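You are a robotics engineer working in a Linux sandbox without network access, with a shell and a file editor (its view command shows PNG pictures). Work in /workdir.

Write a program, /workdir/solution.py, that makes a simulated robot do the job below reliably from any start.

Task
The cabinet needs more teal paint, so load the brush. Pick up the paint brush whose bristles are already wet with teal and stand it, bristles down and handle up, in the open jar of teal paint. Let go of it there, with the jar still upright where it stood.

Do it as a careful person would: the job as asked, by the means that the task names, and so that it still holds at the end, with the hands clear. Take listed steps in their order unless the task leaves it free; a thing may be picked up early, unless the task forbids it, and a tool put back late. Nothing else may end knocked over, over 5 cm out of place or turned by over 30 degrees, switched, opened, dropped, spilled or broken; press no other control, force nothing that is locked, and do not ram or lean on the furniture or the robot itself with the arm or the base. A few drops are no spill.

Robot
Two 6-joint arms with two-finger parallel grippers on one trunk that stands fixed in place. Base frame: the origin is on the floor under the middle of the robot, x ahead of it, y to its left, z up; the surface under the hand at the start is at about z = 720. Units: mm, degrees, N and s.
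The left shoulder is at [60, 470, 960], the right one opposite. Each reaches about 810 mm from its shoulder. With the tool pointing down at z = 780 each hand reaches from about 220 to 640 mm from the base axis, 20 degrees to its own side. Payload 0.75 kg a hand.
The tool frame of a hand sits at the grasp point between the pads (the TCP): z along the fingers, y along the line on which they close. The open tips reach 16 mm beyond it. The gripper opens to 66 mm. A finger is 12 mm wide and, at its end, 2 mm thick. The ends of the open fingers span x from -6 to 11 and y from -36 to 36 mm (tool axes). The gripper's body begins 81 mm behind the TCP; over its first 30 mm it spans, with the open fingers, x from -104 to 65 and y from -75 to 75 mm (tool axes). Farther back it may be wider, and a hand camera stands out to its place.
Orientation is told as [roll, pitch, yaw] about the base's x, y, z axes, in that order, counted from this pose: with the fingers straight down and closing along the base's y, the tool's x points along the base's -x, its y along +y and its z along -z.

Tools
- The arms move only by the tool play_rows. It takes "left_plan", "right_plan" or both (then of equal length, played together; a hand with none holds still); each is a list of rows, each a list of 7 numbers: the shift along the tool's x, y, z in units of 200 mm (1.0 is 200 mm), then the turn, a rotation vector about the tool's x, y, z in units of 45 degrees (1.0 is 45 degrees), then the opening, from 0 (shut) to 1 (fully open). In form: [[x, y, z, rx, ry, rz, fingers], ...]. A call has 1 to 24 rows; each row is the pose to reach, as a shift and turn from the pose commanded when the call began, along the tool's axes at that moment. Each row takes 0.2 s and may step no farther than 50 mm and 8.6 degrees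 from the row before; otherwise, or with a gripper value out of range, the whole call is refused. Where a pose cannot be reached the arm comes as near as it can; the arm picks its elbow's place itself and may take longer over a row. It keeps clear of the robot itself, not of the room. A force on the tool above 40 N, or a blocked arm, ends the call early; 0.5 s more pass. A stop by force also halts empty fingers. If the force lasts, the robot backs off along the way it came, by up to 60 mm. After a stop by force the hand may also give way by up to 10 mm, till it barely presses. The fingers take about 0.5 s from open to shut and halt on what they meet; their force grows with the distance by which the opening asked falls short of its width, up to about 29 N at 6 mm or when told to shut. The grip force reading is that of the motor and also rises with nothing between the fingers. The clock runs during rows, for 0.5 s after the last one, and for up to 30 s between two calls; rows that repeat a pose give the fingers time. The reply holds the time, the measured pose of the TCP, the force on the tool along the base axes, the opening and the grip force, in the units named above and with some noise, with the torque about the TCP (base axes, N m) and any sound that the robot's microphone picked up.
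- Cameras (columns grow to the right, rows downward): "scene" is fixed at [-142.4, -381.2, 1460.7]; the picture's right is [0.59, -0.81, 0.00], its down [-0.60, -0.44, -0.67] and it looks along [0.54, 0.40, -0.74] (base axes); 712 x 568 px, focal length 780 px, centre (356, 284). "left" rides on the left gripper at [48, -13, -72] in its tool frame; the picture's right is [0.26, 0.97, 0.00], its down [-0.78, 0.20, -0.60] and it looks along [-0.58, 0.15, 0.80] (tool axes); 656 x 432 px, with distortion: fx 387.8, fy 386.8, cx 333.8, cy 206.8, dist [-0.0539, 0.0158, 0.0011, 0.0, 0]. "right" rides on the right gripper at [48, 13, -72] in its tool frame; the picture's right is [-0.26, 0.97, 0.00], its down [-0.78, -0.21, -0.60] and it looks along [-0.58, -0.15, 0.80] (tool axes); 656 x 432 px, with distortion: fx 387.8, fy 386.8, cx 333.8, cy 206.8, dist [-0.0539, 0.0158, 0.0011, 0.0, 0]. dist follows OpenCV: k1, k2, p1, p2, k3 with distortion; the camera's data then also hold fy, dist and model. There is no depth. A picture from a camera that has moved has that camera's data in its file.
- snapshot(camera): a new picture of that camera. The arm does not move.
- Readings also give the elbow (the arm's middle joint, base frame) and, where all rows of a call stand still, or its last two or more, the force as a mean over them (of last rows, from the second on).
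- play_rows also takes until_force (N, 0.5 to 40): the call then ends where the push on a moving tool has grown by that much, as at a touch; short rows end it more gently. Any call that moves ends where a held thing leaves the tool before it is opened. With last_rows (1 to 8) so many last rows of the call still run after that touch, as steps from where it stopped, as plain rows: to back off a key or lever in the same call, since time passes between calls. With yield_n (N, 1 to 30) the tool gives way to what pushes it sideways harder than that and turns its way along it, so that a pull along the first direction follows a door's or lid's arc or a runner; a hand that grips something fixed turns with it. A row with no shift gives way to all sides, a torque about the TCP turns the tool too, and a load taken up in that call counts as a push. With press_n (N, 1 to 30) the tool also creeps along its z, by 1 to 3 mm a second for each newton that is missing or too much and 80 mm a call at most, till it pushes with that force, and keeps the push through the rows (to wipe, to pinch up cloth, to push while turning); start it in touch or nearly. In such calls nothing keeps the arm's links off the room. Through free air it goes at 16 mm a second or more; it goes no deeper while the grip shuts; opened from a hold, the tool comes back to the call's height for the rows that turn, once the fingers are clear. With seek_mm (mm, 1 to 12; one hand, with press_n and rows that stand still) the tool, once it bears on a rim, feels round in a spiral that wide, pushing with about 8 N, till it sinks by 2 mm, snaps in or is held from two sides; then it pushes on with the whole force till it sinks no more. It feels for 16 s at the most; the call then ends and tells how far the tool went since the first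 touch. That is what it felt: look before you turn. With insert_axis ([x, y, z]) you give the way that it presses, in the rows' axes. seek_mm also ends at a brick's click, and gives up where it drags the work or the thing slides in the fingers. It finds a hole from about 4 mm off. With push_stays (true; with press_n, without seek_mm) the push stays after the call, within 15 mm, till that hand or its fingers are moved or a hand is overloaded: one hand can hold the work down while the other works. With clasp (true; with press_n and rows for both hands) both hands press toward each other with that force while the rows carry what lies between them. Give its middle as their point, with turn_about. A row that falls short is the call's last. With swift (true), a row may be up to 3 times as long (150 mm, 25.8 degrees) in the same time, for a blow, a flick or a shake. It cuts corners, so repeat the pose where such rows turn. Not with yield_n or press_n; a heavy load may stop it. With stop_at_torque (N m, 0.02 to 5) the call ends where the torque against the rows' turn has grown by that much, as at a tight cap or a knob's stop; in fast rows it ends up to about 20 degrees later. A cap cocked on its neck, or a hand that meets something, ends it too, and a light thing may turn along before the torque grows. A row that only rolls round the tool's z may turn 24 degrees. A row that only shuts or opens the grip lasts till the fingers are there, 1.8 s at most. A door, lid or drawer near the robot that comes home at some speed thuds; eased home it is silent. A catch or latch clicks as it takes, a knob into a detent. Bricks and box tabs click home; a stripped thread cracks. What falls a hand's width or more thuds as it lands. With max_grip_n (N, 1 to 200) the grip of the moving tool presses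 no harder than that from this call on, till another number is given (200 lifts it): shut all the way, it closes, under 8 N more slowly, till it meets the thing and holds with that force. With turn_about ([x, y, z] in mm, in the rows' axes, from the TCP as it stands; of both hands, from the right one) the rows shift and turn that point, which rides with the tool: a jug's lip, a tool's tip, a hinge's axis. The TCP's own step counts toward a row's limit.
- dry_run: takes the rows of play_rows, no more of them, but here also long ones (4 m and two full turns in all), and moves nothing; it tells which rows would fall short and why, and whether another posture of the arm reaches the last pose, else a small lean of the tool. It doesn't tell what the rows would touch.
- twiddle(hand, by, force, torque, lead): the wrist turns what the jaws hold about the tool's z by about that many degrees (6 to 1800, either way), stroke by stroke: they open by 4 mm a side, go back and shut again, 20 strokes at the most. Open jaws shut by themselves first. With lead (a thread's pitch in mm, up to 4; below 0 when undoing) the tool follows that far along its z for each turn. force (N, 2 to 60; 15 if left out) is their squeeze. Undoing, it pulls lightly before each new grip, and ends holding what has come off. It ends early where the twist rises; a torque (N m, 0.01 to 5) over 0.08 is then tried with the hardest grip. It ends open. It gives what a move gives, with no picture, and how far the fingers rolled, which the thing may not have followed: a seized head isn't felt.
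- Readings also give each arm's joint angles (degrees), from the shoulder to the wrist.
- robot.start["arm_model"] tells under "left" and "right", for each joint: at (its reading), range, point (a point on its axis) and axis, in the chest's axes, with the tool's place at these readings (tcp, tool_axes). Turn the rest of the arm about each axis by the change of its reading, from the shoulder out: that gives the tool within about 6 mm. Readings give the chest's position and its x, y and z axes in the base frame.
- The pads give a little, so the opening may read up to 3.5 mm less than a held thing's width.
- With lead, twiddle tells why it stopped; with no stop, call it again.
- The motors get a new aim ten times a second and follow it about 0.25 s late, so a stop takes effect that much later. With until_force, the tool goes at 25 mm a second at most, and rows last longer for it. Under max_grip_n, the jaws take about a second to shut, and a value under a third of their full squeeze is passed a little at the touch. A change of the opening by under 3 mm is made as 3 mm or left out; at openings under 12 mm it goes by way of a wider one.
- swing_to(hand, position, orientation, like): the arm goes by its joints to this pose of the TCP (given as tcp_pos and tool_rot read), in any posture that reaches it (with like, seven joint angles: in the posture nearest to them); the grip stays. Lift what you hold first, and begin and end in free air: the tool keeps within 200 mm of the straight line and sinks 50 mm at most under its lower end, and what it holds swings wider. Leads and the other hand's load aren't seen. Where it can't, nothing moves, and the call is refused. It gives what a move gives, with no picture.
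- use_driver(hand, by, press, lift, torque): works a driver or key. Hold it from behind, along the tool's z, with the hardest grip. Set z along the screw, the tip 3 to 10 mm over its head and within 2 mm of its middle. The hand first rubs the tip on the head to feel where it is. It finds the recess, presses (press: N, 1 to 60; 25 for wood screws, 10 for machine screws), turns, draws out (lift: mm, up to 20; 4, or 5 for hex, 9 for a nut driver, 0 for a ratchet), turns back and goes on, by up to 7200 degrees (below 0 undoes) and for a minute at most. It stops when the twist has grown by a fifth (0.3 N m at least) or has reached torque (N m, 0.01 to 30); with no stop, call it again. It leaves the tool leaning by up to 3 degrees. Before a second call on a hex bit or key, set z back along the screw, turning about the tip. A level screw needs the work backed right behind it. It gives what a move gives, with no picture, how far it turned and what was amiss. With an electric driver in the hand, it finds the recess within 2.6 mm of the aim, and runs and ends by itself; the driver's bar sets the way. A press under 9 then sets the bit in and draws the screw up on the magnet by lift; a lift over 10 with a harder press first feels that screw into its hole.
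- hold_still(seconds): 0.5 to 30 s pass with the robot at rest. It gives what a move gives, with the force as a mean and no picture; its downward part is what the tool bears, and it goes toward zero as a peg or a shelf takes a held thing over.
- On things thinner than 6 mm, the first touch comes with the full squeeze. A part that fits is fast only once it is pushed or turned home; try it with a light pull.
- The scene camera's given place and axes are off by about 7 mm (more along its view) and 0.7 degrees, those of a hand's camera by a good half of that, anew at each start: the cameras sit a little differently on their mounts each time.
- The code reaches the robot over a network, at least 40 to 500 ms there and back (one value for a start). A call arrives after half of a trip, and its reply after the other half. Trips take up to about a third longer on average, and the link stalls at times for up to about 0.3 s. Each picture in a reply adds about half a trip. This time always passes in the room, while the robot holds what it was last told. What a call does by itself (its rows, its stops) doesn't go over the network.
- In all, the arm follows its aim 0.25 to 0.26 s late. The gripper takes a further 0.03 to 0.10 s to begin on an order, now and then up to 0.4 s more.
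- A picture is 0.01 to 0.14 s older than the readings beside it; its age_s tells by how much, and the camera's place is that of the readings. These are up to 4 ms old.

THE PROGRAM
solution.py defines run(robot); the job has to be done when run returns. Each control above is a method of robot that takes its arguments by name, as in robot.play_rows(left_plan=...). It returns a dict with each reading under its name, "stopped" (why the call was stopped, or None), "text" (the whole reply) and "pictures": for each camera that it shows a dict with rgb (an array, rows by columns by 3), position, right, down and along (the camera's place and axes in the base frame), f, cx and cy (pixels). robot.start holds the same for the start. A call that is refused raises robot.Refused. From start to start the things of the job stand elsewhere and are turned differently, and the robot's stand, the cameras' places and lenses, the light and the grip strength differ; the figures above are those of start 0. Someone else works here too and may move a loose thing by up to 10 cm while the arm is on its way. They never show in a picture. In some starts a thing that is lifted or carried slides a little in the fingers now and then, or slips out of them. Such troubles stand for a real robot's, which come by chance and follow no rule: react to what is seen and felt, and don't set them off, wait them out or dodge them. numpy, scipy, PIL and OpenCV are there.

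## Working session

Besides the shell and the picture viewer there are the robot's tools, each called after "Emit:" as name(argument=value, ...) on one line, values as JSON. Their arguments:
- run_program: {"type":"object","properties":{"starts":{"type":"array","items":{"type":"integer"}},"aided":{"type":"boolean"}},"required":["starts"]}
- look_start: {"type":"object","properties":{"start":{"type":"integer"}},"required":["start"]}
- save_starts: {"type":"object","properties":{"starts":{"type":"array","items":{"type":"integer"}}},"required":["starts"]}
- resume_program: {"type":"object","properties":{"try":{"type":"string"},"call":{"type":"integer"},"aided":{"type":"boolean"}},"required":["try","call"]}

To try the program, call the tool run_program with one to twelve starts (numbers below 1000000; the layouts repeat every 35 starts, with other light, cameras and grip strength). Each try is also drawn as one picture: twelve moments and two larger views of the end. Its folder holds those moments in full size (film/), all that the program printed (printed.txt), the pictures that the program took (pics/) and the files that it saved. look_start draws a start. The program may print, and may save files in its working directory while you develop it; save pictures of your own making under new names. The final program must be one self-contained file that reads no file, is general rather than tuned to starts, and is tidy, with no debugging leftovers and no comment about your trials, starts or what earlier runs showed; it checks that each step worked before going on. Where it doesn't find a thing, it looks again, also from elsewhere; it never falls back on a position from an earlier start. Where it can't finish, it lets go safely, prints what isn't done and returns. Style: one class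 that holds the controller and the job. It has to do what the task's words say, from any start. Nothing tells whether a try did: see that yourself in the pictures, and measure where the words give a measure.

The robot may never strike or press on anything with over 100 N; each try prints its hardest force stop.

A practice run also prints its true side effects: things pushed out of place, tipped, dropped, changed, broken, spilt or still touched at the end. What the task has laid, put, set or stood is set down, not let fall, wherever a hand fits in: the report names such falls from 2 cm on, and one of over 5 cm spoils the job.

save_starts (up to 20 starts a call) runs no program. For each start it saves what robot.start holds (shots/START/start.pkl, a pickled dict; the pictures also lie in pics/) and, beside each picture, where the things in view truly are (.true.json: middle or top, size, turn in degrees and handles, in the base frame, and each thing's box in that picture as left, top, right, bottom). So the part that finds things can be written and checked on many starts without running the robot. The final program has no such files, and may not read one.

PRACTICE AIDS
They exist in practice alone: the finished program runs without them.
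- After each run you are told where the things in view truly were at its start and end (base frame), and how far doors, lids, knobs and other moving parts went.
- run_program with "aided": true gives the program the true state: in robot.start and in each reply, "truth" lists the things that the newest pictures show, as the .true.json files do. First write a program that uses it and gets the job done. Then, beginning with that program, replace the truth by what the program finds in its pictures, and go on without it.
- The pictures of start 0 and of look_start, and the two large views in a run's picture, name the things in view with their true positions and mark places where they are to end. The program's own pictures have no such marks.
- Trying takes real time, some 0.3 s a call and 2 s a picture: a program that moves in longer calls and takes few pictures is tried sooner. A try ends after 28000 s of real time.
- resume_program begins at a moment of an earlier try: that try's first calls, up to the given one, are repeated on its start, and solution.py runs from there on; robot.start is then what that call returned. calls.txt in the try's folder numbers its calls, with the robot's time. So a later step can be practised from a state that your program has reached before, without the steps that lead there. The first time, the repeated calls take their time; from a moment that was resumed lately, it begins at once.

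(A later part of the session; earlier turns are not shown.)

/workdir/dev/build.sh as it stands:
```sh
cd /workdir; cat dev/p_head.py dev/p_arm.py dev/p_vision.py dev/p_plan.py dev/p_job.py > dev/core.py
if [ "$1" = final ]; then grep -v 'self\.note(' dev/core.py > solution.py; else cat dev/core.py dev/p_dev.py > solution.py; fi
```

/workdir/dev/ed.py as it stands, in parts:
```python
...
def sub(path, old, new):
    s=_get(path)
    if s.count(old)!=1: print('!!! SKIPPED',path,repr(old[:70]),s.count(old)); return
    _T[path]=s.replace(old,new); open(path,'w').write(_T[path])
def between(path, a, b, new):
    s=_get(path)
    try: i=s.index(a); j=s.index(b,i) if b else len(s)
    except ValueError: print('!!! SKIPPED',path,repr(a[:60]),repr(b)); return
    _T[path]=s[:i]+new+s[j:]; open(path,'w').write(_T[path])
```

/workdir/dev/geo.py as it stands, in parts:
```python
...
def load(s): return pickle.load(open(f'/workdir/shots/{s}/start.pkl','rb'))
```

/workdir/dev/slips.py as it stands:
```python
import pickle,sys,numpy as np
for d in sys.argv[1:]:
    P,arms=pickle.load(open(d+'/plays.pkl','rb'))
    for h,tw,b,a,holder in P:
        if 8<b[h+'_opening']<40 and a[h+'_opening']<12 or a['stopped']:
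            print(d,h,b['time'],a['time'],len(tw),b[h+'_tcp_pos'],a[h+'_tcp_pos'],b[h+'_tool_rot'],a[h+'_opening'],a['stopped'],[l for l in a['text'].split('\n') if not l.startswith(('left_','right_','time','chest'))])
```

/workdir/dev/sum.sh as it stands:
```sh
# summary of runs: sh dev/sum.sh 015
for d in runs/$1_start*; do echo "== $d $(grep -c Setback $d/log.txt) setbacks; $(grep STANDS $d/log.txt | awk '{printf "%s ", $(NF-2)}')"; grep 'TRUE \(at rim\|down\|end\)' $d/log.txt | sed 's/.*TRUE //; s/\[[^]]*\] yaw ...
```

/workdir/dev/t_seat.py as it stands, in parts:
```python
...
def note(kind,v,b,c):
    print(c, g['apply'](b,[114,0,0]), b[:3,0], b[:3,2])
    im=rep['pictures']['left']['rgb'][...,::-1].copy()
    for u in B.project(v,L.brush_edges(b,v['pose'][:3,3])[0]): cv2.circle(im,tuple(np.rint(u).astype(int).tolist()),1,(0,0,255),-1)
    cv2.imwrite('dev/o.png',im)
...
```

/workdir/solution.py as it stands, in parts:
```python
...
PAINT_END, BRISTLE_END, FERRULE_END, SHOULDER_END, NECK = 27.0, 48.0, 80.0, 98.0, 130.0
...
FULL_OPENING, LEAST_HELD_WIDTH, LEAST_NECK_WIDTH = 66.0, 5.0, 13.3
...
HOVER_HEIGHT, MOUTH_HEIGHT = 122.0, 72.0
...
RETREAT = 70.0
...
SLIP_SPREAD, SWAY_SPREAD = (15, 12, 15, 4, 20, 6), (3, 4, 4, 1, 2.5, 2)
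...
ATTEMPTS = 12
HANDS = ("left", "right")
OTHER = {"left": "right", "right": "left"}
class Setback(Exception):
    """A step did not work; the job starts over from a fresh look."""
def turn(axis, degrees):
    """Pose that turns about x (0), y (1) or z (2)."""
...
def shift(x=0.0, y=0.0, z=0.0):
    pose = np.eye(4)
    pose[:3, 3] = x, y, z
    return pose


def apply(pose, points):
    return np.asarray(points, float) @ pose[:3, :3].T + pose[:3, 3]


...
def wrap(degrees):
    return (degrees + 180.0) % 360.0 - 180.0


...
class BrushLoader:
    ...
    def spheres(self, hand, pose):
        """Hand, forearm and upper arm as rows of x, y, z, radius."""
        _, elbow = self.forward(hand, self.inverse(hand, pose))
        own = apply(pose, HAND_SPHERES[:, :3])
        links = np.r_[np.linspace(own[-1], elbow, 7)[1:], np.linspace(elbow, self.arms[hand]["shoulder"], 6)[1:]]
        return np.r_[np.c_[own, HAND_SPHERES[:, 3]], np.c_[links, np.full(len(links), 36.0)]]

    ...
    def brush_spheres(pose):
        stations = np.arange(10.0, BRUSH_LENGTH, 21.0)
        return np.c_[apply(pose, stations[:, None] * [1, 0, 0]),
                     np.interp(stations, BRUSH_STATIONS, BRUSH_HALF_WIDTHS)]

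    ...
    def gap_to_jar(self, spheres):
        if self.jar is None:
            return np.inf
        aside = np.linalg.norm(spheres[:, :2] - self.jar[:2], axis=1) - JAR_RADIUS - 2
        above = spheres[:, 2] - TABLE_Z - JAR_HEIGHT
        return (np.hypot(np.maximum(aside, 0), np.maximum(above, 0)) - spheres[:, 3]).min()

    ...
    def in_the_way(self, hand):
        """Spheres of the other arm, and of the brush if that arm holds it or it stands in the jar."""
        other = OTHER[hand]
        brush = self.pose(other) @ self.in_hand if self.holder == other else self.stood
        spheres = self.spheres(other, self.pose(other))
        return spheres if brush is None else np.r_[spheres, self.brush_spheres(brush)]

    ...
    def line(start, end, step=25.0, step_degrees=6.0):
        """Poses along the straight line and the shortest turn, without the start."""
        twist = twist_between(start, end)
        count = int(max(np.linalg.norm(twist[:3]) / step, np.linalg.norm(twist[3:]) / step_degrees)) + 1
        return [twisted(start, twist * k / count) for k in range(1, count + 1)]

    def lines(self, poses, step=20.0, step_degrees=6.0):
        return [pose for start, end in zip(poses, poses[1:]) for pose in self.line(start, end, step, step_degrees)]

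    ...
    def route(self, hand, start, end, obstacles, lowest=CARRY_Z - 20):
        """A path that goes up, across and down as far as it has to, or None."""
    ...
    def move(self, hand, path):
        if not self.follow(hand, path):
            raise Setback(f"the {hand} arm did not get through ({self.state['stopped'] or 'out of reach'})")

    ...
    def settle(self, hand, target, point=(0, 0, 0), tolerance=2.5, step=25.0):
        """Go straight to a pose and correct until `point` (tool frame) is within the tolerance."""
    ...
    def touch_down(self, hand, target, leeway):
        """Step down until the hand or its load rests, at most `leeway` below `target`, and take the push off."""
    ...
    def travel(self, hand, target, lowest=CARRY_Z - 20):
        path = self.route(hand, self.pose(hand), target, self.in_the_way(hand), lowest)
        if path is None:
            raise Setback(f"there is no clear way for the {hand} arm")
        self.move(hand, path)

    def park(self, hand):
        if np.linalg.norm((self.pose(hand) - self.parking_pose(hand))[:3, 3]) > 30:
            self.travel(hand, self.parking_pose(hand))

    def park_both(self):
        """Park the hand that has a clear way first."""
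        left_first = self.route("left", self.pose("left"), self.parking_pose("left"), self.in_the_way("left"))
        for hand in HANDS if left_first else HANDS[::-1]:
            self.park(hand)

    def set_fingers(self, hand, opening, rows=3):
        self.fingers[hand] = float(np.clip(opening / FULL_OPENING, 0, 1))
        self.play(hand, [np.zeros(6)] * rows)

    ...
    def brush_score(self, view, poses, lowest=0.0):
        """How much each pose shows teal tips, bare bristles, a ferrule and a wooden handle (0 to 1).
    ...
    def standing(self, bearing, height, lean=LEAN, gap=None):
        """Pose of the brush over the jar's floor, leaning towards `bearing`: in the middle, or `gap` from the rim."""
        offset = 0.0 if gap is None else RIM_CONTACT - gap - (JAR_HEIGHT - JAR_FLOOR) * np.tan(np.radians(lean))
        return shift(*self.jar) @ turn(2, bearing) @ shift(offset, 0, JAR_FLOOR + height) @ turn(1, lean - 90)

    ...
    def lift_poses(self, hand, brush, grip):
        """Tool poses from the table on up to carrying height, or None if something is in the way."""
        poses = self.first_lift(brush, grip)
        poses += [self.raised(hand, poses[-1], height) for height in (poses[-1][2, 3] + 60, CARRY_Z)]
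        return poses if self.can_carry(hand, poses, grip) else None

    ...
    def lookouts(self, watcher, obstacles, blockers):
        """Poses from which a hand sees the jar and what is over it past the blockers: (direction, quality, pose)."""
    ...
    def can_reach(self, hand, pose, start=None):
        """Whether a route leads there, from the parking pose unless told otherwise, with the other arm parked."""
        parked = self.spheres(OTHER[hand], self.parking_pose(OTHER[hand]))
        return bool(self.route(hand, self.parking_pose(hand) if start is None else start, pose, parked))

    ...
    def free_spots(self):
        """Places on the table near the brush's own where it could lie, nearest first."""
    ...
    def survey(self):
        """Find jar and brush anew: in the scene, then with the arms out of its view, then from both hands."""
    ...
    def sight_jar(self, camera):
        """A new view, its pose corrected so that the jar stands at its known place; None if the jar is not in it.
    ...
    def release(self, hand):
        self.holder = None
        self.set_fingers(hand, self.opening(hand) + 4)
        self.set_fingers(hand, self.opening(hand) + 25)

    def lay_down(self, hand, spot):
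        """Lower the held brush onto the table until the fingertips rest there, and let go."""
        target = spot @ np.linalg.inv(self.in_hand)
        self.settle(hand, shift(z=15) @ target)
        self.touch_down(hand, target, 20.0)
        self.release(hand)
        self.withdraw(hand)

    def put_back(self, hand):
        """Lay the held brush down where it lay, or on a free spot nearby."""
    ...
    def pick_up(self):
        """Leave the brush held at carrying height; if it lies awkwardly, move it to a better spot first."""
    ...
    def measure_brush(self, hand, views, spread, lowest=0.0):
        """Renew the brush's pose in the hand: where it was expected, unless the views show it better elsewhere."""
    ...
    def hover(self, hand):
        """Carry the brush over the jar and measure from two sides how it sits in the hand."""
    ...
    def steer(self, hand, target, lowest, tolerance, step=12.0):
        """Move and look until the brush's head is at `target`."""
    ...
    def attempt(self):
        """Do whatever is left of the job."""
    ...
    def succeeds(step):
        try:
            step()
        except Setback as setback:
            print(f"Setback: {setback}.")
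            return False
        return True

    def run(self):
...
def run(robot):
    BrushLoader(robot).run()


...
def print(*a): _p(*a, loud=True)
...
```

```bash
cd /workdir && cat dev/ed.py; grep -n '^    def \|^def \|# ----' dev/p_job.py; grep -n "self.done\|self.seat = None" dev/p_*.py
```

```text
H,A,V,P,J=['dev/p_%s.py'%n for n in ('head','arm','vision','plan','job')]
_T={}
def _get(p):
    if p not in _T: _T[p]=open(p).read()
    return _T[p]
def sub(path, old, new):
    s=_get(path)
    if s.count(old)!=1: print('!!! SKIPPED',path,repr(old[:70]),s.count(old)); return
    _T[path]=s.replace(old,new); open(path,'w').write(_T[path])
def between(path, a, b, new):
    s=_get(path)
    try: i=s.index(a); j=s.index(b,i) if b else len(s)
    except ValueError: print('!!! SKIPPED',path,repr(a[:60]),repr(b)); return
    _T[path]=s[:i]+new+s[j:]; open(path,'w').write(_T[path])
1:    # ------------------------------------------------------------------ finding the things
3:    def take_in(self, view):
15:    def survey(self):
37:    def sight_jar(self, camera):
59:    # ------------------------------------------------------------------ taking and laying down the brush
61:    def line_up(self):
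88:    def close_look(self, hand, expected):
100:    def grasp(self, hand, grip, brush):
125:    def check_grip(self, hand):
143:    def release(self, hand):
148:    def lay_down(self, hand, spot):
156:    def put_back(self, hand):
169:    def withdraw(self, hand):
176:    def pick_up(self):
192:    # ------------------------------------------------------------------ standing the brush in the jar
194:    def seek_held_brush(self, view, expected, lowest):
215:    def fit_held_brush(self, seeds, expected, spread, lowest):
227:    def measure_brush(self, hand, views, spread, lowest=0.0):
245:    def hover(self, hand):
271:    def steer(self, hand, target, lowest, tolerance, step=12.0):
285:    def lower_in(self, hand, bearing):
295:    def let_go(self, hand):
302:    def stands_in_jar(self, cameras):
316:    def inspect_jar(self):
329:    # ------------------------------------------------------------------ the job
331:    def attempt(self):
351:    def recover(self):
361:    def give_up(self):
367:    def succeeds(step):
375:    def run(self):
385:def run(robot):
dev/p_arm.py:14:        self.seat = None        # the brush's pose in that hand's tool frame
dev/p_job.py:333:        if self.stood is not None and self.jar is not None and not self.done:
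dev/p_job.py:334:            self.done = self.inspect_jar()
dev/p_job.py:335:        if not self.done:
dev/p_job.py:342:            self.done = self.stands_in_jar([OTHER[hand], "scene"])
dev/p_job.py:343:        if self.done:
dev/p_job.py:345:            self.done = self.stands_in_jar(["scene"]) is not False or self.inspect_jar()
dev/p_job.py:346:        if not self.done:
dev/p_job.py:382:        print("Done: the brush stands in the jar." if self.done else "Not done: the brush does not stand in the jar.")
```

```bash
cd /workdir && python3 - <<'E'
exec(open('dev/ed.py').read())
between(J,'    def put_back','    def withdraw','''    def put_back(self, hand):
        """Lay the held brush down where it lay, or on a free spot nearby, as flat as the grip allows."""
        self.in_hand = self.seat
        self.park(OTHER[hand])
        spots = [self.brush, *itertools.islice(self.free_spots(), 30)]
        for slant, spot in itertools.product(range(0, 91, 15), spots):
            slanted = spot @ turn(1, -slant)
            way = (self.gap_to_jar(self.brush_spheres(spot)) > 10
                   and self.lift_poses(hand, slanted, np.linalg.inv(self.seat)))
            if way and self.can_reach(hand, way[-1], self.pose(hand)):
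                self.travel(hand, way[-1])
                self.move(hand, self.lines(way[::-1]))
                self.lay_down(hand, slanted)
                return
        raise Setback("there is no place to lay the brush down")

''')
between(J,'    def steer','    # ------------------------------------------------------------------ the job','''    def steer(self, hand, target, lowest, tolerance, step=12.0):
        """Move and look until the brush's head is at `target`; tells whether it met the jar on the way."""
        head = np.array([[0, 0, 0], [FERRULE_END, 0, 0]])
        for _ in range(4):
            self.settle(hand, target @ np.linalg.inv(self.in_hand), apply(self.in_hand, head.mean(axis=0)),
                        tolerance * 0.6, step)
            view = self.sight_jar(OTHER[hand])
            pose = self.measure_brush(hand, [view, self.sight_jar("scene")], SWAY_SPREAD, lowest)
            miss = np.linalg.norm((apply(pose, head) - apply(target, head)) * [1, 1, 0.6], axis=1).max()
            self.note("stage", hand, pose, (lowest, miss, view["nudge"]))
            if lowest >= FERRULE_END and np.linalg.norm(view["nudge"]) > 1.2 and miss < 15:
                return True
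            if miss < tolerance:
                break
        if miss > 9:
            raise Setback("the brush does not go where it is steered")
        return False

    def lower_in(self, hand, bearing):
        """Lower the brush into the jar in stages, looking after each, and set it on the floor beside the rim."""
        self.steer(hand, self.standing(bearing, HOVER_HEIGHT - 14), 0.0, 7.0)
        self.steer(hand, self.standing(bearing, MOUTH_HEIGHT), PAINT_END + 2, 6.0)
        rest = self.standing(bearing, 0, gap=0.0)
        if (self.steer(hand, self.standing(bearing, 28, gap=9.0), FERRULE_END, 5.0)
                or self.steer(hand, self.standing(bearing, 20, gap=1.5), FERRULE_END, 2.5, 4.0)):
            brush = self.pose(hand) @ self.in_hand
            rest = brush @ shift(x=rest[2, 3] - brush[2, 3])
        self.note("peek", hand, None, "at rim")
        self.touch_down(hand, rest @ np.linalg.inv(self.in_hand), 20.0)
        self.note("peek", hand, None, "down")

    def let_go(self, hand):
        self.stood = self.pose(hand) @ self.in_hand
        self.release(hand)
        self.note("peek", hand, None, "released")
        self.move(hand, self.line(self.pose(hand), self.pose(hand) @ shift(z=-RETREAT), 12.0))
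        self.set_fingers(hand, FULL_OPENING)

    def stands_in_jar(self, views):
        """Whether two of these views show the same handle rising out of the upright jar; notes how it leans."""
        views = [view for view in views if view]
        if len(views) < 2:
            return False
        poses = np.array([self.standing(bearing, height, lean, gap) for bearing in range(0, 360, 4)
                          for lean in range(0, 44, 2) for height, gap in ((0, 0), (8, 0), (0, 6))])
        scores = np.sort([self.brush_score(view, poses, SHOULDER_END) for view in views], axis=0)[-2]
        self.note("stands", views, poses[scores.argmax()], scores.max())
        if scores.max() < 0.5:
            return False
        self.stood = poses[scores.argmax()]
        return True

    def inspect_jar(self, views):
        """Clear the hands and tell whether the brush stands in the jar; in doubt, look from more sides."""
        self.park_both()
        views, directions = views + [self.sight_jar("scene")], []
        for hand in HANDS * 2:
            if self.stands_in_jar(views):
                return True
            obstacles, parked = self.in_the_way(hand), self.spheres(OTHER[hand], self.pose(OTHER[hand]))
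            for direction, _, lookout in self.lookouts(hand, obstacles, parked):
                if (all(abs(wrap(direction - other)) >= 30 for other in directions)
                        and self.route(hand, self.pose(hand), lookout, obstacles)):
                    directions.append(direction)
                    self.travel(hand, lookout)
                    views.append(self.sight_jar(hand))
                    self.park(hand)
                    break
        return self.stands_in_jar(views)

''')
between(J,'    def attempt','    def recover','''    def attempt(self):
        """Do whatever is left of the job."""
        if self.stood is not None and self.jar is not None and self.inspect_jar([]):
            return
        if self.holder is None:
            self.survey()
            self.pick_up()
        hand = self.holder
        self.lower_in(hand, self.hover(hand))
        self.let_go(hand)
        view = self.sight_jar(OTHER[hand])
        self.stands_in_jar([view, self.sight_jar("scene")])
        if not self.inspect_jar([view]):
            raise Setback("the brush is not seen standing in the jar")

''')
between(J,'    def run(self)','def run(robot)','''    def run(self):
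        for _ in range(ATTEMPTS):
            if self.succeeds(self.attempt):
                print("Done: the brush stands in the jar.")
                self.note("peek", "left", None, "end")
                return
            self.succeeds(self.recover)
        self.succeeds(self.give_up)
        print("Not done: the brush is not seen standing in the jar.")


''')
E
sh dev/build.sh; grep -n 'self.done' solution.py; sed -n '/def hover/,/def steer/p' solution.py; sed -n '/def sight_jar/,/def line_up/p' solution.py
```

```text
    def hover(self, hand):
        """Carry the brush over the jar and measure from two sides how it sits in the hand."""
        watcher = OTHER[hand]
        self.park(watcher)
        self.sight_jar("scene")
        self.check_grip(hand)
        bearings = sorted(self.bearings(hand, self.in_hand, self.pose(hand)),
                          key=lambda option: any(abs(wrap(option[1] - tried)) < 20 for tried in self.tried_bearings))
        plan = self.plan_insertion(hand, self.in_hand, self.pose(hand), bearings)
        if plan is None:
            self.put_back(hand)
            raise Setback("the hand cannot bring the brush over the jar with this grip")
        bearing, lookouts = plan
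        self.tried_bearings.append(bearing)
        over_jar = self.insertion_poses(bearing, self.in_hand)[0]
        self.travel(hand, over_jar, max(CARRY_Z - 20, over_jar[2, 3] - 15))
        views = []
        for lookout in lookouts:
            self.travel(watcher, lookout)
            views.append(self.sight_jar(watcher))
        views.append(self.sight_jar("scene"))
        if sum(view is not None for view in views) < 2:
            raise Setback("the jar is not seen from two sides")
        self.measure_brush(hand, views, SLIP_SPREAD)
        return bearing

    def steer(self, hand, target, lowest, tolerance, step=12.0):
    def sight_jar(self, camera):
        """A new view, its pose corrected so that the jar stands at its known place; None if the jar is not in it.

        Its "nudge" is how far the jar has gone since this camera's last look from the same place.
        """
        view = self.look(camera)
        eye, before, seen = self.jar_sights.get(camera, (np.zeros((4, 4)), None, 0))
        agreeing = 0
        if np.linalg.norm(eye - view["pose"]) < 8.0:
            jar, agreeing = self.fit(view, self.jar_edges, before, (3, 3, 0.5, 0.1, 0.1, 0.01))
            self.note("jarrefit", view, jar, agreeing)
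        if agreeing < max(30, 0.6 * seen):
            jar, seen = self.find_jar(view, self.jar)
            if jar is None:
                return None
            before = jar
        self.jar_sights[camera] = view["pose"], jar, seen
        if not self.agrees(view, jar, self.jar):
            self.jar, self.jar_sights = np.r_[jar[:2, 3], TABLE_Z], {}
            raise Setback("the jar is not where it was seen before")
        return dict(view, pose=shift(*self.jar) @ np.linalg.inv(jar) @ view["pose"], nudge=(jar - before)[:2, 3])

    # ------------------------------------------------------------------ taking and laying down the brush

    def line_up(self):
```

```bash
cd /workdir && python3 - <<'E'
exec(open('dev/ed.py').read())
sub(J,'''        self.jar_sights[camera] = view["pose"], jar, seen
''','''        nudge = (jar - before)[:2, 3]
        self.jar_sights[camera] = view["pose"], shift(*nudge) @ before, seen
''')
sub(J,'nudge=(jar - before)[:2, 3])','nudge=nudge)')
sub(J,'''    def let_go(self, hand):
''','''    def let_go(self, hand):
        """Open, draw back and see how the brush has settled; gives the watching hand's view of it."""
''')
sub(J,'''        self.set_fingers(hand, FULL_OPENING)

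    def stands_in_jar(self, views):
        """Whether two of these views show the same handle rising out of the upright jar; notes how it leans."""
''','''        self.set_fingers(hand, FULL_OPENING)
        view = self.sight_jar(OTHER[hand])
        self.locate_in_jar([view, self.sight_jar("scene")])
        return view

    def locate_in_jar(self, views):
        """Renew the standing brush's pose; tells whether two views show that handle rising out of the upright jar."""
''')
sub(J,'''            if self.stands_in_jar(views):''','''            if self.locate_in_jar(views):''')
sub(J,'''        return self.stands_in_jar(views)''','''        return self.locate_in_jar(views)''')
sub(J,'''        self.let_go(hand)
        view = self.sight_jar(OTHER[hand])
        self.stands_in_jar([view, self.sight_jar("scene")])
        if not self.inspect_jar([view]):''','''        if not self.inspect_jar([self.let_go(hand)]):''')
E
sh dev/build.sh; grep -n stands_in_jar solution.py; python3 -m pyflakes solution.py 2>&1 | head
```

```text
python3.13: No module named pyflakes
```

Emit:
run_program(starts=[28,6,3], aided=true)

```text
start 28: the program ran to its end; ended at 109 s after 86 calls; force stops 0; side effects: none; picture: runs/021_start28/film.png
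truly, at the start (base frame, mm): wet paint brush middle [412.0, 121.0, 727.0], turned -140.0 degrees; teal paint jar middle [461.0, -87.0, 764.0], turned -140.0 degrees
truly, at the end (base frame, mm): wet paint brush middle [487.0, -103.0, 838.0], turned 149.0 degrees; teal paint jar middle [462.0, -88.0, 764.0], turned -140.0 degrees
Setback: the brush is not under the hand.
Done: the brush stands in the jar.

start 6: the program ran to its end; ended at 125 s after 97 calls; force stops 0; side effects: none; picture: runs/021_start6/film.png
truly, at the start (base frame, mm): wet paint brush middle [306.0, 210.0, 727.0], turned -24.0 degrees; teal paint jar middle [250.0, -113.0, 764.0], turned 8.0 degrees; teal paint jar lid middle [476.0, -175.0, 727.0], turned -90.0 degrees; used stir stick middle [441.0, 330.0, 722.0], turned -85.0 degrees
truly, at the end (base frame, mm): wet paint brush middle [211.0, -130.0, 828.0], turned 20.0 degrees; teal paint jar middle [252.0, -115.0, 764.0], turned 8.0 degrees; used stir stick middle [441.0, 330.0, 722.0], turned -85.0 degrees; black rag middle [520.0, -457.0, 734.0], its own corners [[545.0, -451.0, 721.0], [551.0, -396.0, 721.0], [443.0, -424.0, 721.0], [524.0, -555.0, 721.0]], 42% lying open; sanding block middle [551.0, 360.0, 735.0], turned -75.0 degrees
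Setback: the brush is not under the hand.
Done: the brush stands in the jar.

start 3: the program ran to its end; ended at 71 s after 44 calls; force stops 0; side effects: brush is still touched; brush was dropped, not set down; picture: runs/021_start3/film.png
truly, at the start (base frame, mm): wet paint brush middle [405.0, 142.0, 727.0], turned -50.0 degrees; teal paint jar middle [271.0, -41.0, 764.0], turned -125.0 degrees; teal paint jar lid middle [481.0, -125.0, 727.0], turned -90.0 degrees; used stir stick middle [446.0, 380.0, 722.0], turned -85.0 degrees; sanding block middle [556.0, 410.0, 735.0], turned -75.0 degrees; narrow paint brush middle [648.0, 182.0, 725.0], turned -94.0 degrees
truly, at the end (base frame, mm): wet paint brush middle [189.0, -105.0, 836.0], turned 11.0 degrees; teal paint jar middle [271.0, -41.0, 764.0], turned -125.0 degrees; black rag middle [520.0, -407.0, 734.0], its own corners [[545.0, -401.0, 721.0], [551.0, -346.0, 721.0], [443.0, -374.0, 721.0], [524.0, -505.0, 721.0]], 42% lying open; coral paint jar middle [509.0, -589.0, 754.0], turned -50.0 degrees
truly, parts that move: water mister trigger turns from 0 (shut) to 20 (open) degrees: -0 at the start, -0 to -0 on the way, -0 at the end
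Setback: the brush is not under the hand.
Setback: the brush slipped out of the fingers.
Done: the brush stands in the jar.
```

```bash
cd /workdir && cut -c1-210 runs/021_start3/log.txt | tail -32; python3 dev/slips.py runs/021_start3 | cut -c1-400; grep -h 'SEAT\|STAGE' runs/021_start{28,6}/log.txt; sh dev/sum.sh 021
```

```text
    brushfit left#8 52.00 [406.6 221.3 719.8]
  30.9 mv l n3 to [406. 222. 761.] err [-0.5  0.8 -1.9] 0.1d F [3.6, -0.7, 3.8] op 65.9  
    TRUE  [417.0, 211.0, 727.0] yaw -37.0 tilt 0 z [719.0, 734.0] jar [271.0, -41.0, 764.0]
    brush left#9 0.93 
    brushfit left#9 58.00 [400.8 215.2 722.7]
30.9 GRASP neck [400.8 215.2 722.7] yaw 134.8
  32.4 mv l n1 to [400. 216. 750.] err [-0.4 -0.2  0.5] 0.4d F [3.5, -1.2, 6.2] op 45.0  
  33.2 mv l n1 to [400. 216. 746.] err [ 0.5  1.  -0.5] 0.4d F [-11.2, 6.7, 4.9] op 45.0  
  34.0 mv l n1 to [400. 216. 741.] err [-0.  -0.  -0.1] 0.5d F [-4.8, 3.5, 6.7] op 45.0  
  34.7 mv l n1 to [400. 216. 738.] err [ 0.6 -0.3  1.1] 0.4d F [3.8, -1.1, 4.5] op 45.0  
  35.5 mv l n1 to [400. 216. 736.] err [ 0.6 -0.1  1.5] 0.5d F [1.7, -1.8, 11.7] op 45.0  
  36.2 mv l n1 to [400. 216. 734.] err [ 0.6 -0.1  2.8] 0.3d F [-17.6, 13.8, 18.7] op 44.6  
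  37.2 mv l n0 to [400. 216. 734.] err [ 0.7 -1.8  4. ] 1.0d F [-6.8, 4.7, 4.2] op 45.0  
38.8 SHUT opening 15.5 want 15.3 grip 30.9 tcp [400.9 213.3 738.1] F [-6.3, 3.6, 4.9]
  42.5 mv l n16 to [411. 223. 985.] err [0.6 2.4 2.8] 0.7d F [-0.4, -0.3, -10.1] op 15.1  
    TRUE  [422.0, 218.0, 976.0] yaw -33.0 tilt 6 z [963.0, 989.0] jar [271.0, -41.0, 764.0]
    jar scene#10 0.69 
    jarfit scene#10 39.00 [287.4 -35.2 715.9]
    TRUE  [422.0, 218.0, 977.0] yaw -33.0 tilt 6 z [964.0, 990.0] jar [271.0, -41.0, 764.0]
42.5 SEAT slight 0.89 best 0.89 change 15.1 centre [445.7 205.4 961.7] axis [-81.  58.  -4.]
Setback: the brush slipped out of the fingers.
  57.7 mv l n23 to [ 310.  423. 1080.] err [-2.2 -1.9 -0.7] 0.9d F [10.8, -2.7, 7.8] op 65.9  
    TRUE  [188.0, -105.0, 836.0] yaw 11.0 tilt 13 z [803.0, 868.0] jar [271.0, -41.0, 764.0]
    jarrefit scene#12 68.00 [287.2 -35.2 715.9]
  64.2 mv l n25 to [475. 122. 955.] err [ -0.1   0.5 -10.9] 1.0d F [-26.0, 15.0, -4.3] op 65.9  
    TRUE  [189.0, -105.0, 836.0] yaw 11.0 tilt 13 z [803.0, 868.0] jar [271.0, -41.0, 764.0]
    jar left#13 0.36 [287.6 -13.5 686.4]
    jarfit left#13 67.00 [278.7 -20.2 679.4]
  70.9 mv l n26 to [ 310.  423. 1080.] err [-2.6  2.2  4.8] 1.0d F [10.9, -2.6, 4.7] op 65.9  
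70.9 STANDS ['scene', 'left'] score 0.68 lean 26
Done: the brush stands in the jar.
    TRUE end [189.0, -105.0, 836.0] yaw 11.0 tilt 13 z [803.0, 868.0] jar [271.0, -41.0, 764.0]
runs/021_start3 left 42.5 48.6 19 [411.4, 225.0, 987.8] [288.6, -35.2, 969.7] [0.4, -14.5, -35.9] 0.0 stopped in row 19 (left hand): the held thing left the tool; the commanded pose is now the measured one ["left joints allow a turn about the tool's z of: [240.0, -100.0]", 'heard: thud', 'stopped in row 19 (left hand): the held thing left the tool; the commanded pose is now the measured one']
53.5 SEAT slight 0.36 best 0.36 change 16.2 centre [413.5 202.8 979.3] axis [75. 60. 27.]
75.6 STAGE 0.0 miss 8.8 tip-jar [ -6.3  -5.7 107.4] axis [  7.  -1. 100.] nudge [ 0.1 -0. ]
77.4 STAGE 0.0 miss 1.0 tip-jar [ -0.2   0.9 110.7] axis [  6.  -3. 100.] nudge [-0.1 -0.1]
80.5 STAGE 29.0 miss 2.1 tip-jar [-0.9 -1.4 73. ] axis [  5.  -3. 100.] nudge [-0.4  0.1]
83.1 STAGE 80.0 miss 1.4 tip-jar [13.3 -7.  30.4] axis [  5.  -3. 100.] nudge [-0.  -0.1]
85.6 STAGE 80.0 miss 0.6 tip-jar [ 18.4 -10.1  23.1] axis [  5.  -3. 100.] nudge [-0.   0.1]
46.7 SEAT slight 0.85 best 0.85 change 15.8 centre [336.2 147.  987.9] axis [-87.  49.   5.]
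65.5 STAGE 0.0 miss 9.8 tip-jar [  4.8   0.  108.4] axis [  2. -10.  99.] nudge [ 0.1 -0.2]
67.9 STAGE 0.0 miss 1.7 tip-jar [ -1.7   0.4 110.7] axis [ -1.  -7. 100.] nudge [-0.5  0.1]
71.6 STAGE 29.0 miss 5.1 tip-jar [ 1.3  4.9 73.7] axis [ -5.  -8. 100.] nudge [-0. -0.]
75.1 STAGE 80.0 miss 17.9 tip-jar [-24.3  -9.   26. ] axis [  3.  -5. 100.] nudge [ 0.2 -0. ]
78.3 STAGE 80.0 miss 1.4 tip-jar [ -7.7 -13.2  30.9] axis [ -2.  -5. 100.] nudge [0.1 0.2]
83.0 STAGE 80.0 miss 4.3 tip-jar [-14.7 -17.1  21.8] axis [ -2.  -6. 100.] nudge [-0.2 -0.2]
85.4 STAGE 80.0 miss 4.4 tip-jar [-15.  -18.8  22.2] axis [ -1.  -6. 100.] nudge [-0.   0.1]
89.8 STAGE 80.0 miss 2.1 tip-jar [-11.6 -16.5  22.7] axis [ -3.  -6. 100.] nudge [ 0.6 -0.1]
== runs/021_start28 1 setbacks; 0.94 0.94 
at rim  143 tilt 85 z [742, 970] tip along 19.7 across 2.3 jar [461, -87, 764]
down  147 tilt 85 z [724, 952] tip along 19.7 across 0.2 jar [462, -88, 764]
end  149 tilt 85 z [724, 952] tip along 19.2 across 0 jar [462, -88, 764]
== runs/021_start3 2 setbacks; 0.68 
end  11 tilt 13 z [803, 868] jar [271, -41, 764]
== runs/021_start6 1 setbacks; 0.44 0.88 
at rim  5 tilt 84 z [747, 979] tip along 1.9 across 19.9 jar [250, -113, 764]
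down  7 tilt 83 z [723, 955] tip along 2.6 across 19.1 jar [251, -115, 764]
end  20 tilt 49 z [737, 918] tip along -31.1 across 0.1 jar [252, -115, 764]
```

View /workdir/runs/021_start3/film.png

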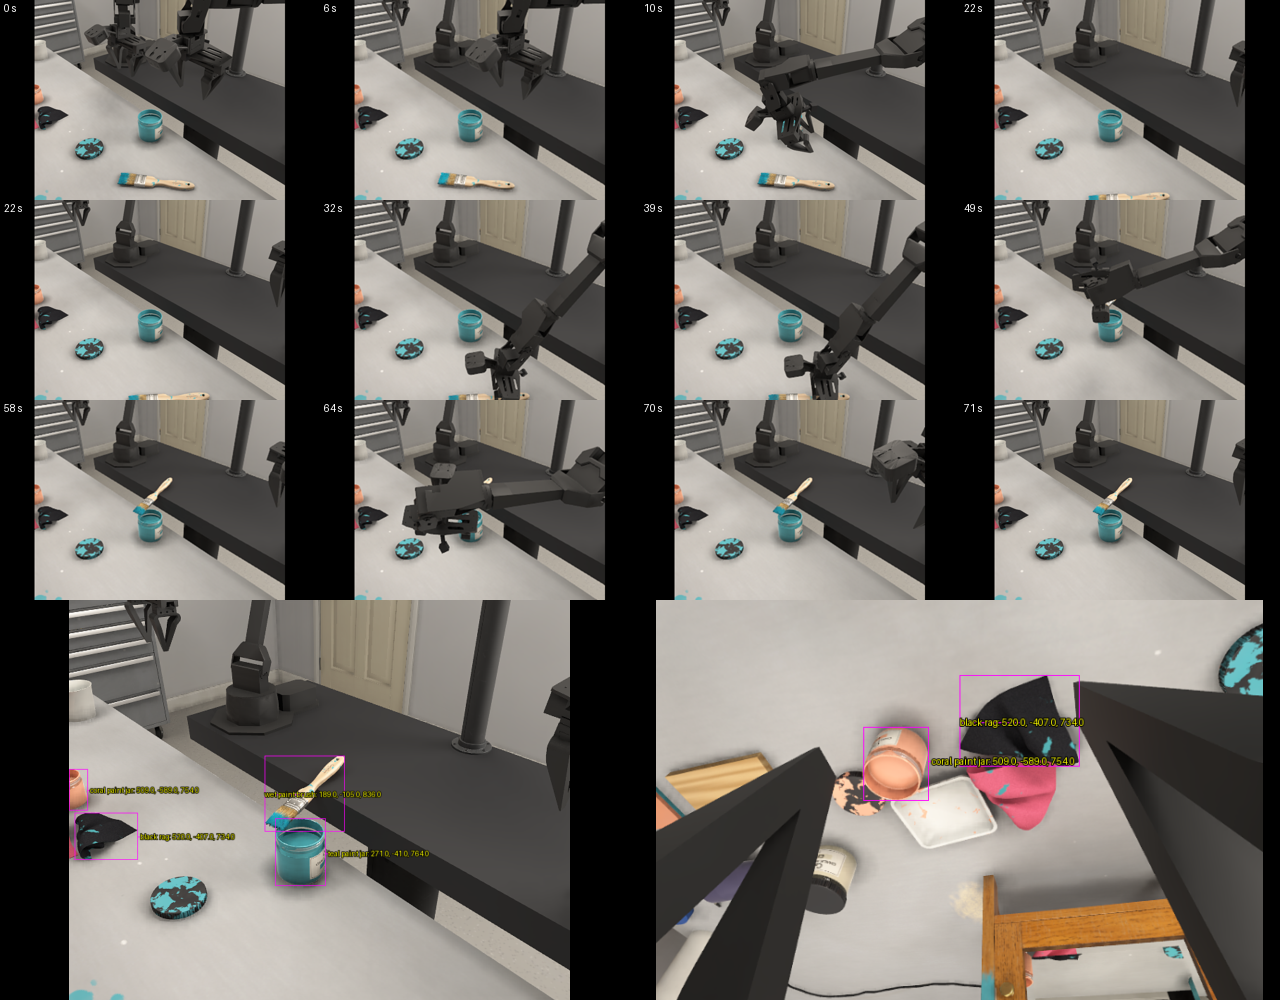

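```bash
cd /workdir && tail -16 runs/021_start3/calls.txt | head -10; python3 - <<'E'
import pickle,numpy as np
P,arms=pickle.load(open('runs/021_start3/plays.pkl','rb'))
for h,tw,b,a,holder in P:
    if b['time']==42.5: T=np.array(tw); print(a['text'])
open('solution.py','w').write('''
import numpy as np
from scipy.spatial.transform import Rotation as R
T=np.array(%s)
def M(t):
    m=np.eye(4); m[:3,3]=t[:3]; m[:3,:3]=R.from_rotvec(t[3:],degrees=True).as_matrix(); return m
def run(robot):
    P=[np.eye(4)]+[M(t) for t in T]; k=0
    for n in (5,3,2,2,2,2,2,1):
        rows=[]
        for p in P[k+1:k+n+1]:
            d=np.linalg.inv(P[k])@p; rows.append([*(d[:3,3]/200),*(R.from_matrix(d[:3,:3]).as_rotvec(degrees=True)/45),0])
        k+=n
        r=robot.play_rows(left_plan=np.array(rows).tolist())
        t=[t for t in robot.snapshot(camera='left')['truth'] if t['name']=='wet paint brush']
        print(k,r['time'],r['left_tcp_pos'],r['left_tool_rot'],r['left_opening'],r['left_grasp_force'],r['stopped'],t and (t[0]['centre'],t[0]['yaw'],t[0]['tilt'],t[0]['foot_top_z']))
        if r['stopped']: break
''' % T.round(3).tolist())
E
```

```text
29 38.8 s play_rows
30 42.5 s play_rows
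31 42.6 s snapshot
32 43.0 s snapshot
33 48.6 s play_rows
34 50.0 s play_rows
35 51.4 s play_rows
36 52.5 s play_rows
37 57.7 s play_rows
38 57.8 s snapshot
time: 48.6
left_tcp_pos: [288.6, -35.2, 969.7]
left_tool_rot: [2.7, 71.3, 47.9]
left_force: [-2.5, 2.6, -0.4]
left_ft_torque: [0.0, -0.1, 0.22]
left_opening: 0.0
left_grasp_force: 23.6
left_joint angles: [45.7, 40.8, 0.0, 71.6, 72.9, 82.3, 69.7]
left_elbow: [228.0, 297.1, 1148.0]
right_tcp_pos: [303.4, -423.1, 1085.3]
right_tool_rot: [0.2, -0.8, 0.0]
right_force: [1.6, -0.1, 2.4]
right_ft_torque: [0.05, 0.09, 0.03]
right_opening: 65.9
right_grasp_force: 0.1
right_joint angles: [10.9, -21.4, 0.0, 106.7, 0.0, 93.9, 10.8]
right_elbow: [7.0, -480.0, 1260.9]
left joints allow a turn about the tool's z of: [240.0, -100.0]
chest position: [0.0, -0.2, 960.1]
chest axes: [[1.0, 0.0, 0.0], [0.0, 1.0, 0.0], [0.0, 0.0, 1.0]]
heard: thud
stopped in row 19 (left hand): the held thing left the tool; the commanded pose is now the measured one
```

Emit:
resume_program(try="021_start3", call=32, aided=true)

```text
start 3: the program ran to its end; ended at 52 s after 14 calls; force stops 0; side effects: none; picture: runs/022_start3/film.png
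truly, at the start (base frame, mm): wet paint brush middle [405.0, 142.0, 727.0], turned -50.0 degrees; teal paint jar middle [271.0, -41.0, 764.0], turned -125.0 degrees; teal paint jar lid middle [481.0, -125.0, 727.0], turned -90.0 degrees; used stir stick middle [446.0, 380.0, 722.0], turned -85.0 degrees; sanding block middle [556.0, 410.0, 735.0], turned -75.0 degrees; narrow paint brush middle [648.0, 182.0, 725.0], turned -94.0 degrees
truly, at the end (base frame, mm): wet paint brush middle [238.0, -21.0, 821.0], turned -33.0 degrees; teal paint jar middle [271.0, -41.0, 764.0], turned -125.0 degrees; teal paint jar lid middle [481.0, -125.0, 727.0], turned -90.0 degrees; black rag middle [520.0, -407.0, 734.0], its own corners [[545.0, -401.0, 721.0], [551.0, -346.0, 721.0], [443.0, -374.0, 721.0], [524.0, -505.0, 721.0]], 42% lying open; coral paint jar middle [509.0, -589.0, 754.0], turned -50.0 degrees
truly, parts that move: water mister trigger turns from 0 (shut) to 20 (open) degrees: -0 at the start, -0 to -0 on the way, -0 at the end
5 44.6 [378.1, 156.0, 981.2] [-12.3, 6.4, -17.7] 15.1 31.2 None ([384.0, 149.0, 972.0], -22.0, 31, [913.0, 1032.0])
8 46.0 [359.8, 116.0, 980.5] [-16.8, 20.1, -8.6] 15.1 31.2 None ([364.0, 110.0, 975.0], -17.0, 45, [892.0, 1058.0])
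10 47.1 [347.6, 88.5, 979.9] [-18.7, 29.5, -2.8] 15.1 30.8 None ([351.0, 84.0, 977.0], -14.0, 55, [881.0, 1073.0])
12 48.1 [333.5, 63.3, 978.4] [-19.4, 39.4, 3.4] 15.1 31.1 None ([336.0, 59.0, 979.0], -12.0, 65, [873.0, 1085.0])
14 49.2 [321.4, 35.5, 975.5] [-18.5, 48.8, 11.1] 15.1 30.6 None ([323.0, 30.0, 978.0], -8.0, 72, [866.0, 1090.0])
16 50.2 [308.7, 6.8, 973.5] [-15.7, 58.3, 20.1] 15.1 31.0 None ([311.0, 1.0, 980.0], -9.0, 81, [864.0, 1095.0])
18 52.0 [295.3, -21.2, 973.4] [-8.2, 67.3, 33.9] 0.0 23.3 stopped in row 2 (left hand): the held thing left the tool; the commanded pose is now the measured one ([238.0, -21.0, 821.0], -33.0, 129, [728.0, 914.0])
```

```bash
cd /workdir && cut -c1-190 runs/021_start6/log.txt | sed -n '/^71.6 STAGE/,/^83.0 STAGE/p'; tail -12 runs/021_start6/log.txt | cut -c1-190
```

```text
71.6 STAGE 29.0 miss 5.1 tip-jar [ 1.3  4.9 73.7] axis [ -5.  -8. 100.] nudge [-0. -0.]
  74.2 mv l n4 to [ 242. -112.  886.] err [ 0.2 -0.6  3.6] 0.5d F [-9.0, 13.5, 5.6] op 15.4  
  75.1 mv l n1 to [ 242. -112.  886.] err [-0.1 -1.   0.3] 0.5d F [-9.0, 11.4, 5.4] op 15.7  
    TRUE  [228.0, -125.0, 865.0] yaw 10.0 tilt 87 z [750.0, 980.0] tip along 17.8 across 8.0 jar [250.0, -113.0, 764.0]
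    jarrefit right#21 71.00 [ 254.7 -106.   736.8]
    TRUE  [228.0, -125.0, 865.0] yaw 10.0 tilt 87 z [750.0, 980.0] tip along 17.8 across 8.0 jar [250.0, -113.0, 764.0]
    jarrefit scene#22 44.00 [ 257.8 -117.9  728. ]
75.1 JOINT ['right', 'scene'] agree 72 change [-5.2 -4.2  0.4 -0.1  0.2 -0.8]
    held right#21 0.92 
    heldfit right#21 64.00 [ 232.2 -133.5  876.5]
    held scene#22 0.33 [ 235.9 -193.6  843.4]
    heldfit scene#22 0.00 [ 235.9 -193.6  843.4]
75.1 JOINT ['right'] agree 65 change [ -4.3 -14.5  -3.3  -3.1   0.3  -0.3]
75.1 JOINT ['right', 'scene'] agree 84 change [-5.3 -9.9 -1.8 -1.4 -1.3  3. ]
75.1 STAGE 80.0 miss 17.9 tip-jar [-24.3  -9.   26. ] axis [  3.  -5. 100.] nudge [ 0.2 -0. ]
  77.4 mv l n1 to [ 250. -116.  891.] err [-0.4  0.8 -5.5] 1.0d F [0.7, -1.4, -8.9] op 15.7  
  78.3 mv l n1 to [ 250. -116.  891.] err [ 1.  -0.2 -0.1] 0.2d F [0.0, -2.2, -8.9] op 15.5  
    TRUE  [240.0, -129.0, 871.0] yaw 3.0 tilt 86 z [755.0, 987.0] tip along 2.9 across 15.5 jar [250.0, -113.0, 764.0]
    jarrefit right#23 71.00 [ 254.9 -105.8  736.8]
    TRUE  [240.0, -129.0, 871.0] yaw 3.0 tilt 86 z [755.0, 987.0] tip along 2.9 across 15.5 jar [250.0, -113.0, 764.0]
    jarrefit scene#24 46.00 [ 257.7 -117.9  728. ]
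78.3 JOINT ['right', 'scene'] agree 76 change [ 0.1  0.3 -0.8 -0.  -0.5  0.8]
    held right#23 0.96 
    heldfit right#23 64.00 [ 237.4 -136.4  881.1]
    held scene#24 0.34 [ 237.2 -192.7  843. ]
    heldfit scene#24 0.00 [ 237.2 -192.7  843. ]
78.3 JOINT ['right'] agree 60 change [ -2.  -12.2  -5.4  -3.5   0.9  -2.1]
78.3 JOINT ['right', 'scene'] agree 67 change [ -2.4 -12.2  -5.5  -3.5   0.4  -1.1]
78.3 STAGE 80.0 miss 1.4 tip-jar [ -7.7 -13.2  30.9] axis [ -2.  -5. 100.] nudge [0.1 0.2]
  81.0 mv l n3 to [ 246. -122.  883.] err [ 1.2 -1.   6.8] 0.6d F [-8.8, 16.7, 6.3] op 15.5  
  82.1 mv l n2 to [ 246. -122.  883.] err [-1.   1.3 -1.4] 0.2d F [-0.4, 2.6, 4.0] op 15.5  
  83.0 mv l n1 to [ 246. -122.  883.] err [-0.6 -0.3 -0.6] 0.1d F [-9.4, 13.4, 5.1] op 15.5  
    TRUE  [234.0, -134.0, 862.0] yaw 6.0 tilt 85 z [746.0, 978.0] tip along 8.2 across 19.2 jar [250.0, -113.0, 764.0]
    jarrefit right#25 69.00 [ 254.6 -106.   736.8]
    TRUE  [234.0, -134.0, 862.0] yaw 6.0 tilt 85 z [746.0, 978.0] tip along 8.2 across 19.2 jar [250.0, -113.0, 764.0]
    jarrefit scene#26 46.00 [ 257.8 -117.8  728. ]
83.0 JOINT ['right', 'scene'] agree 71 change [-0.6 -2.  -0.2 -0.1 -0.2  0.7]
    held right#25 0.97 
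    heldfit right#25 65.00 [ 236.6 -142.4  874. ]
    held scene#26 0.38 [ 231.9 -166.6  862.8]
    heldfit scene#26 2.00 [ 231.5 -168.2  860.7]
83.0 JOINT ['right'] agree 64 change [ 0.6 -6.2 -1.7 -2.6  1.7 -2.7]
83.0 JOINT ['right', 'scene'] agree 73 change [-0.6 -2.1  0.1 -1.5  0.   1. ]
83.0 STAGE 80.0 miss 4.3 tip-jar [-14.7 -17.1  21.8] axis [ -2.  -6. 100.] nudge [-0.2 -0.2]
    TRUE  [211.0, -130.0, 828.0] yaw 20.0 tilt 49 z [737.0, 918.0] tip along -31.1 across 0.1 jar [252.0, -115.0, 764.0]
    jarrefit right#31 69.00 [ 256.5 -108.3  736.7]
    TRUE  [211.0, -130.0, 828.0] yaw 20.0 tilt 49 z [737.0, 918.0] tip along -31.1 across 0.1 jar [252.0, -115.0, 764.0]
    jarrefit scene#32 43.00 [ 258.9 -120.5  727.9]
109.7 STANDS ['right', 'scene'] score 0.44 lean 14
  116.5 mv l n24 to [ 310.  423. 1080.] err [-1.6 -0.1  5. ] 1.0d F [10.6, -3.5, 6.9] op 65.4  
  124.4 mv r n32 to [ 310. -423. 1080.] err [-3.  -2.4 10. ] 0.9d F [12.9, 2.5, 4.7] op 65.9  
    TRUE  [211.0, -130.0, 828.0] yaw 20.0 tilt 49 z [737.0, 918.0] tip along -31.1 across 0.1 jar [252.0, -115.0, 764.0]
    jarrefit scene#33 58.00 [ 259.1 -120.4  728. ]
124.4 STANDS ['right', 'scene'] score 0.88 lean 32
Done: the brush stands in the jar.
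    TRUE end [211.0, -130.0, 828.0] yaw 20.0 tilt 49 z [737.0, 918.0] tip along -31.1 across 0.1 jar [252.0, -115.0, 764.0]
```

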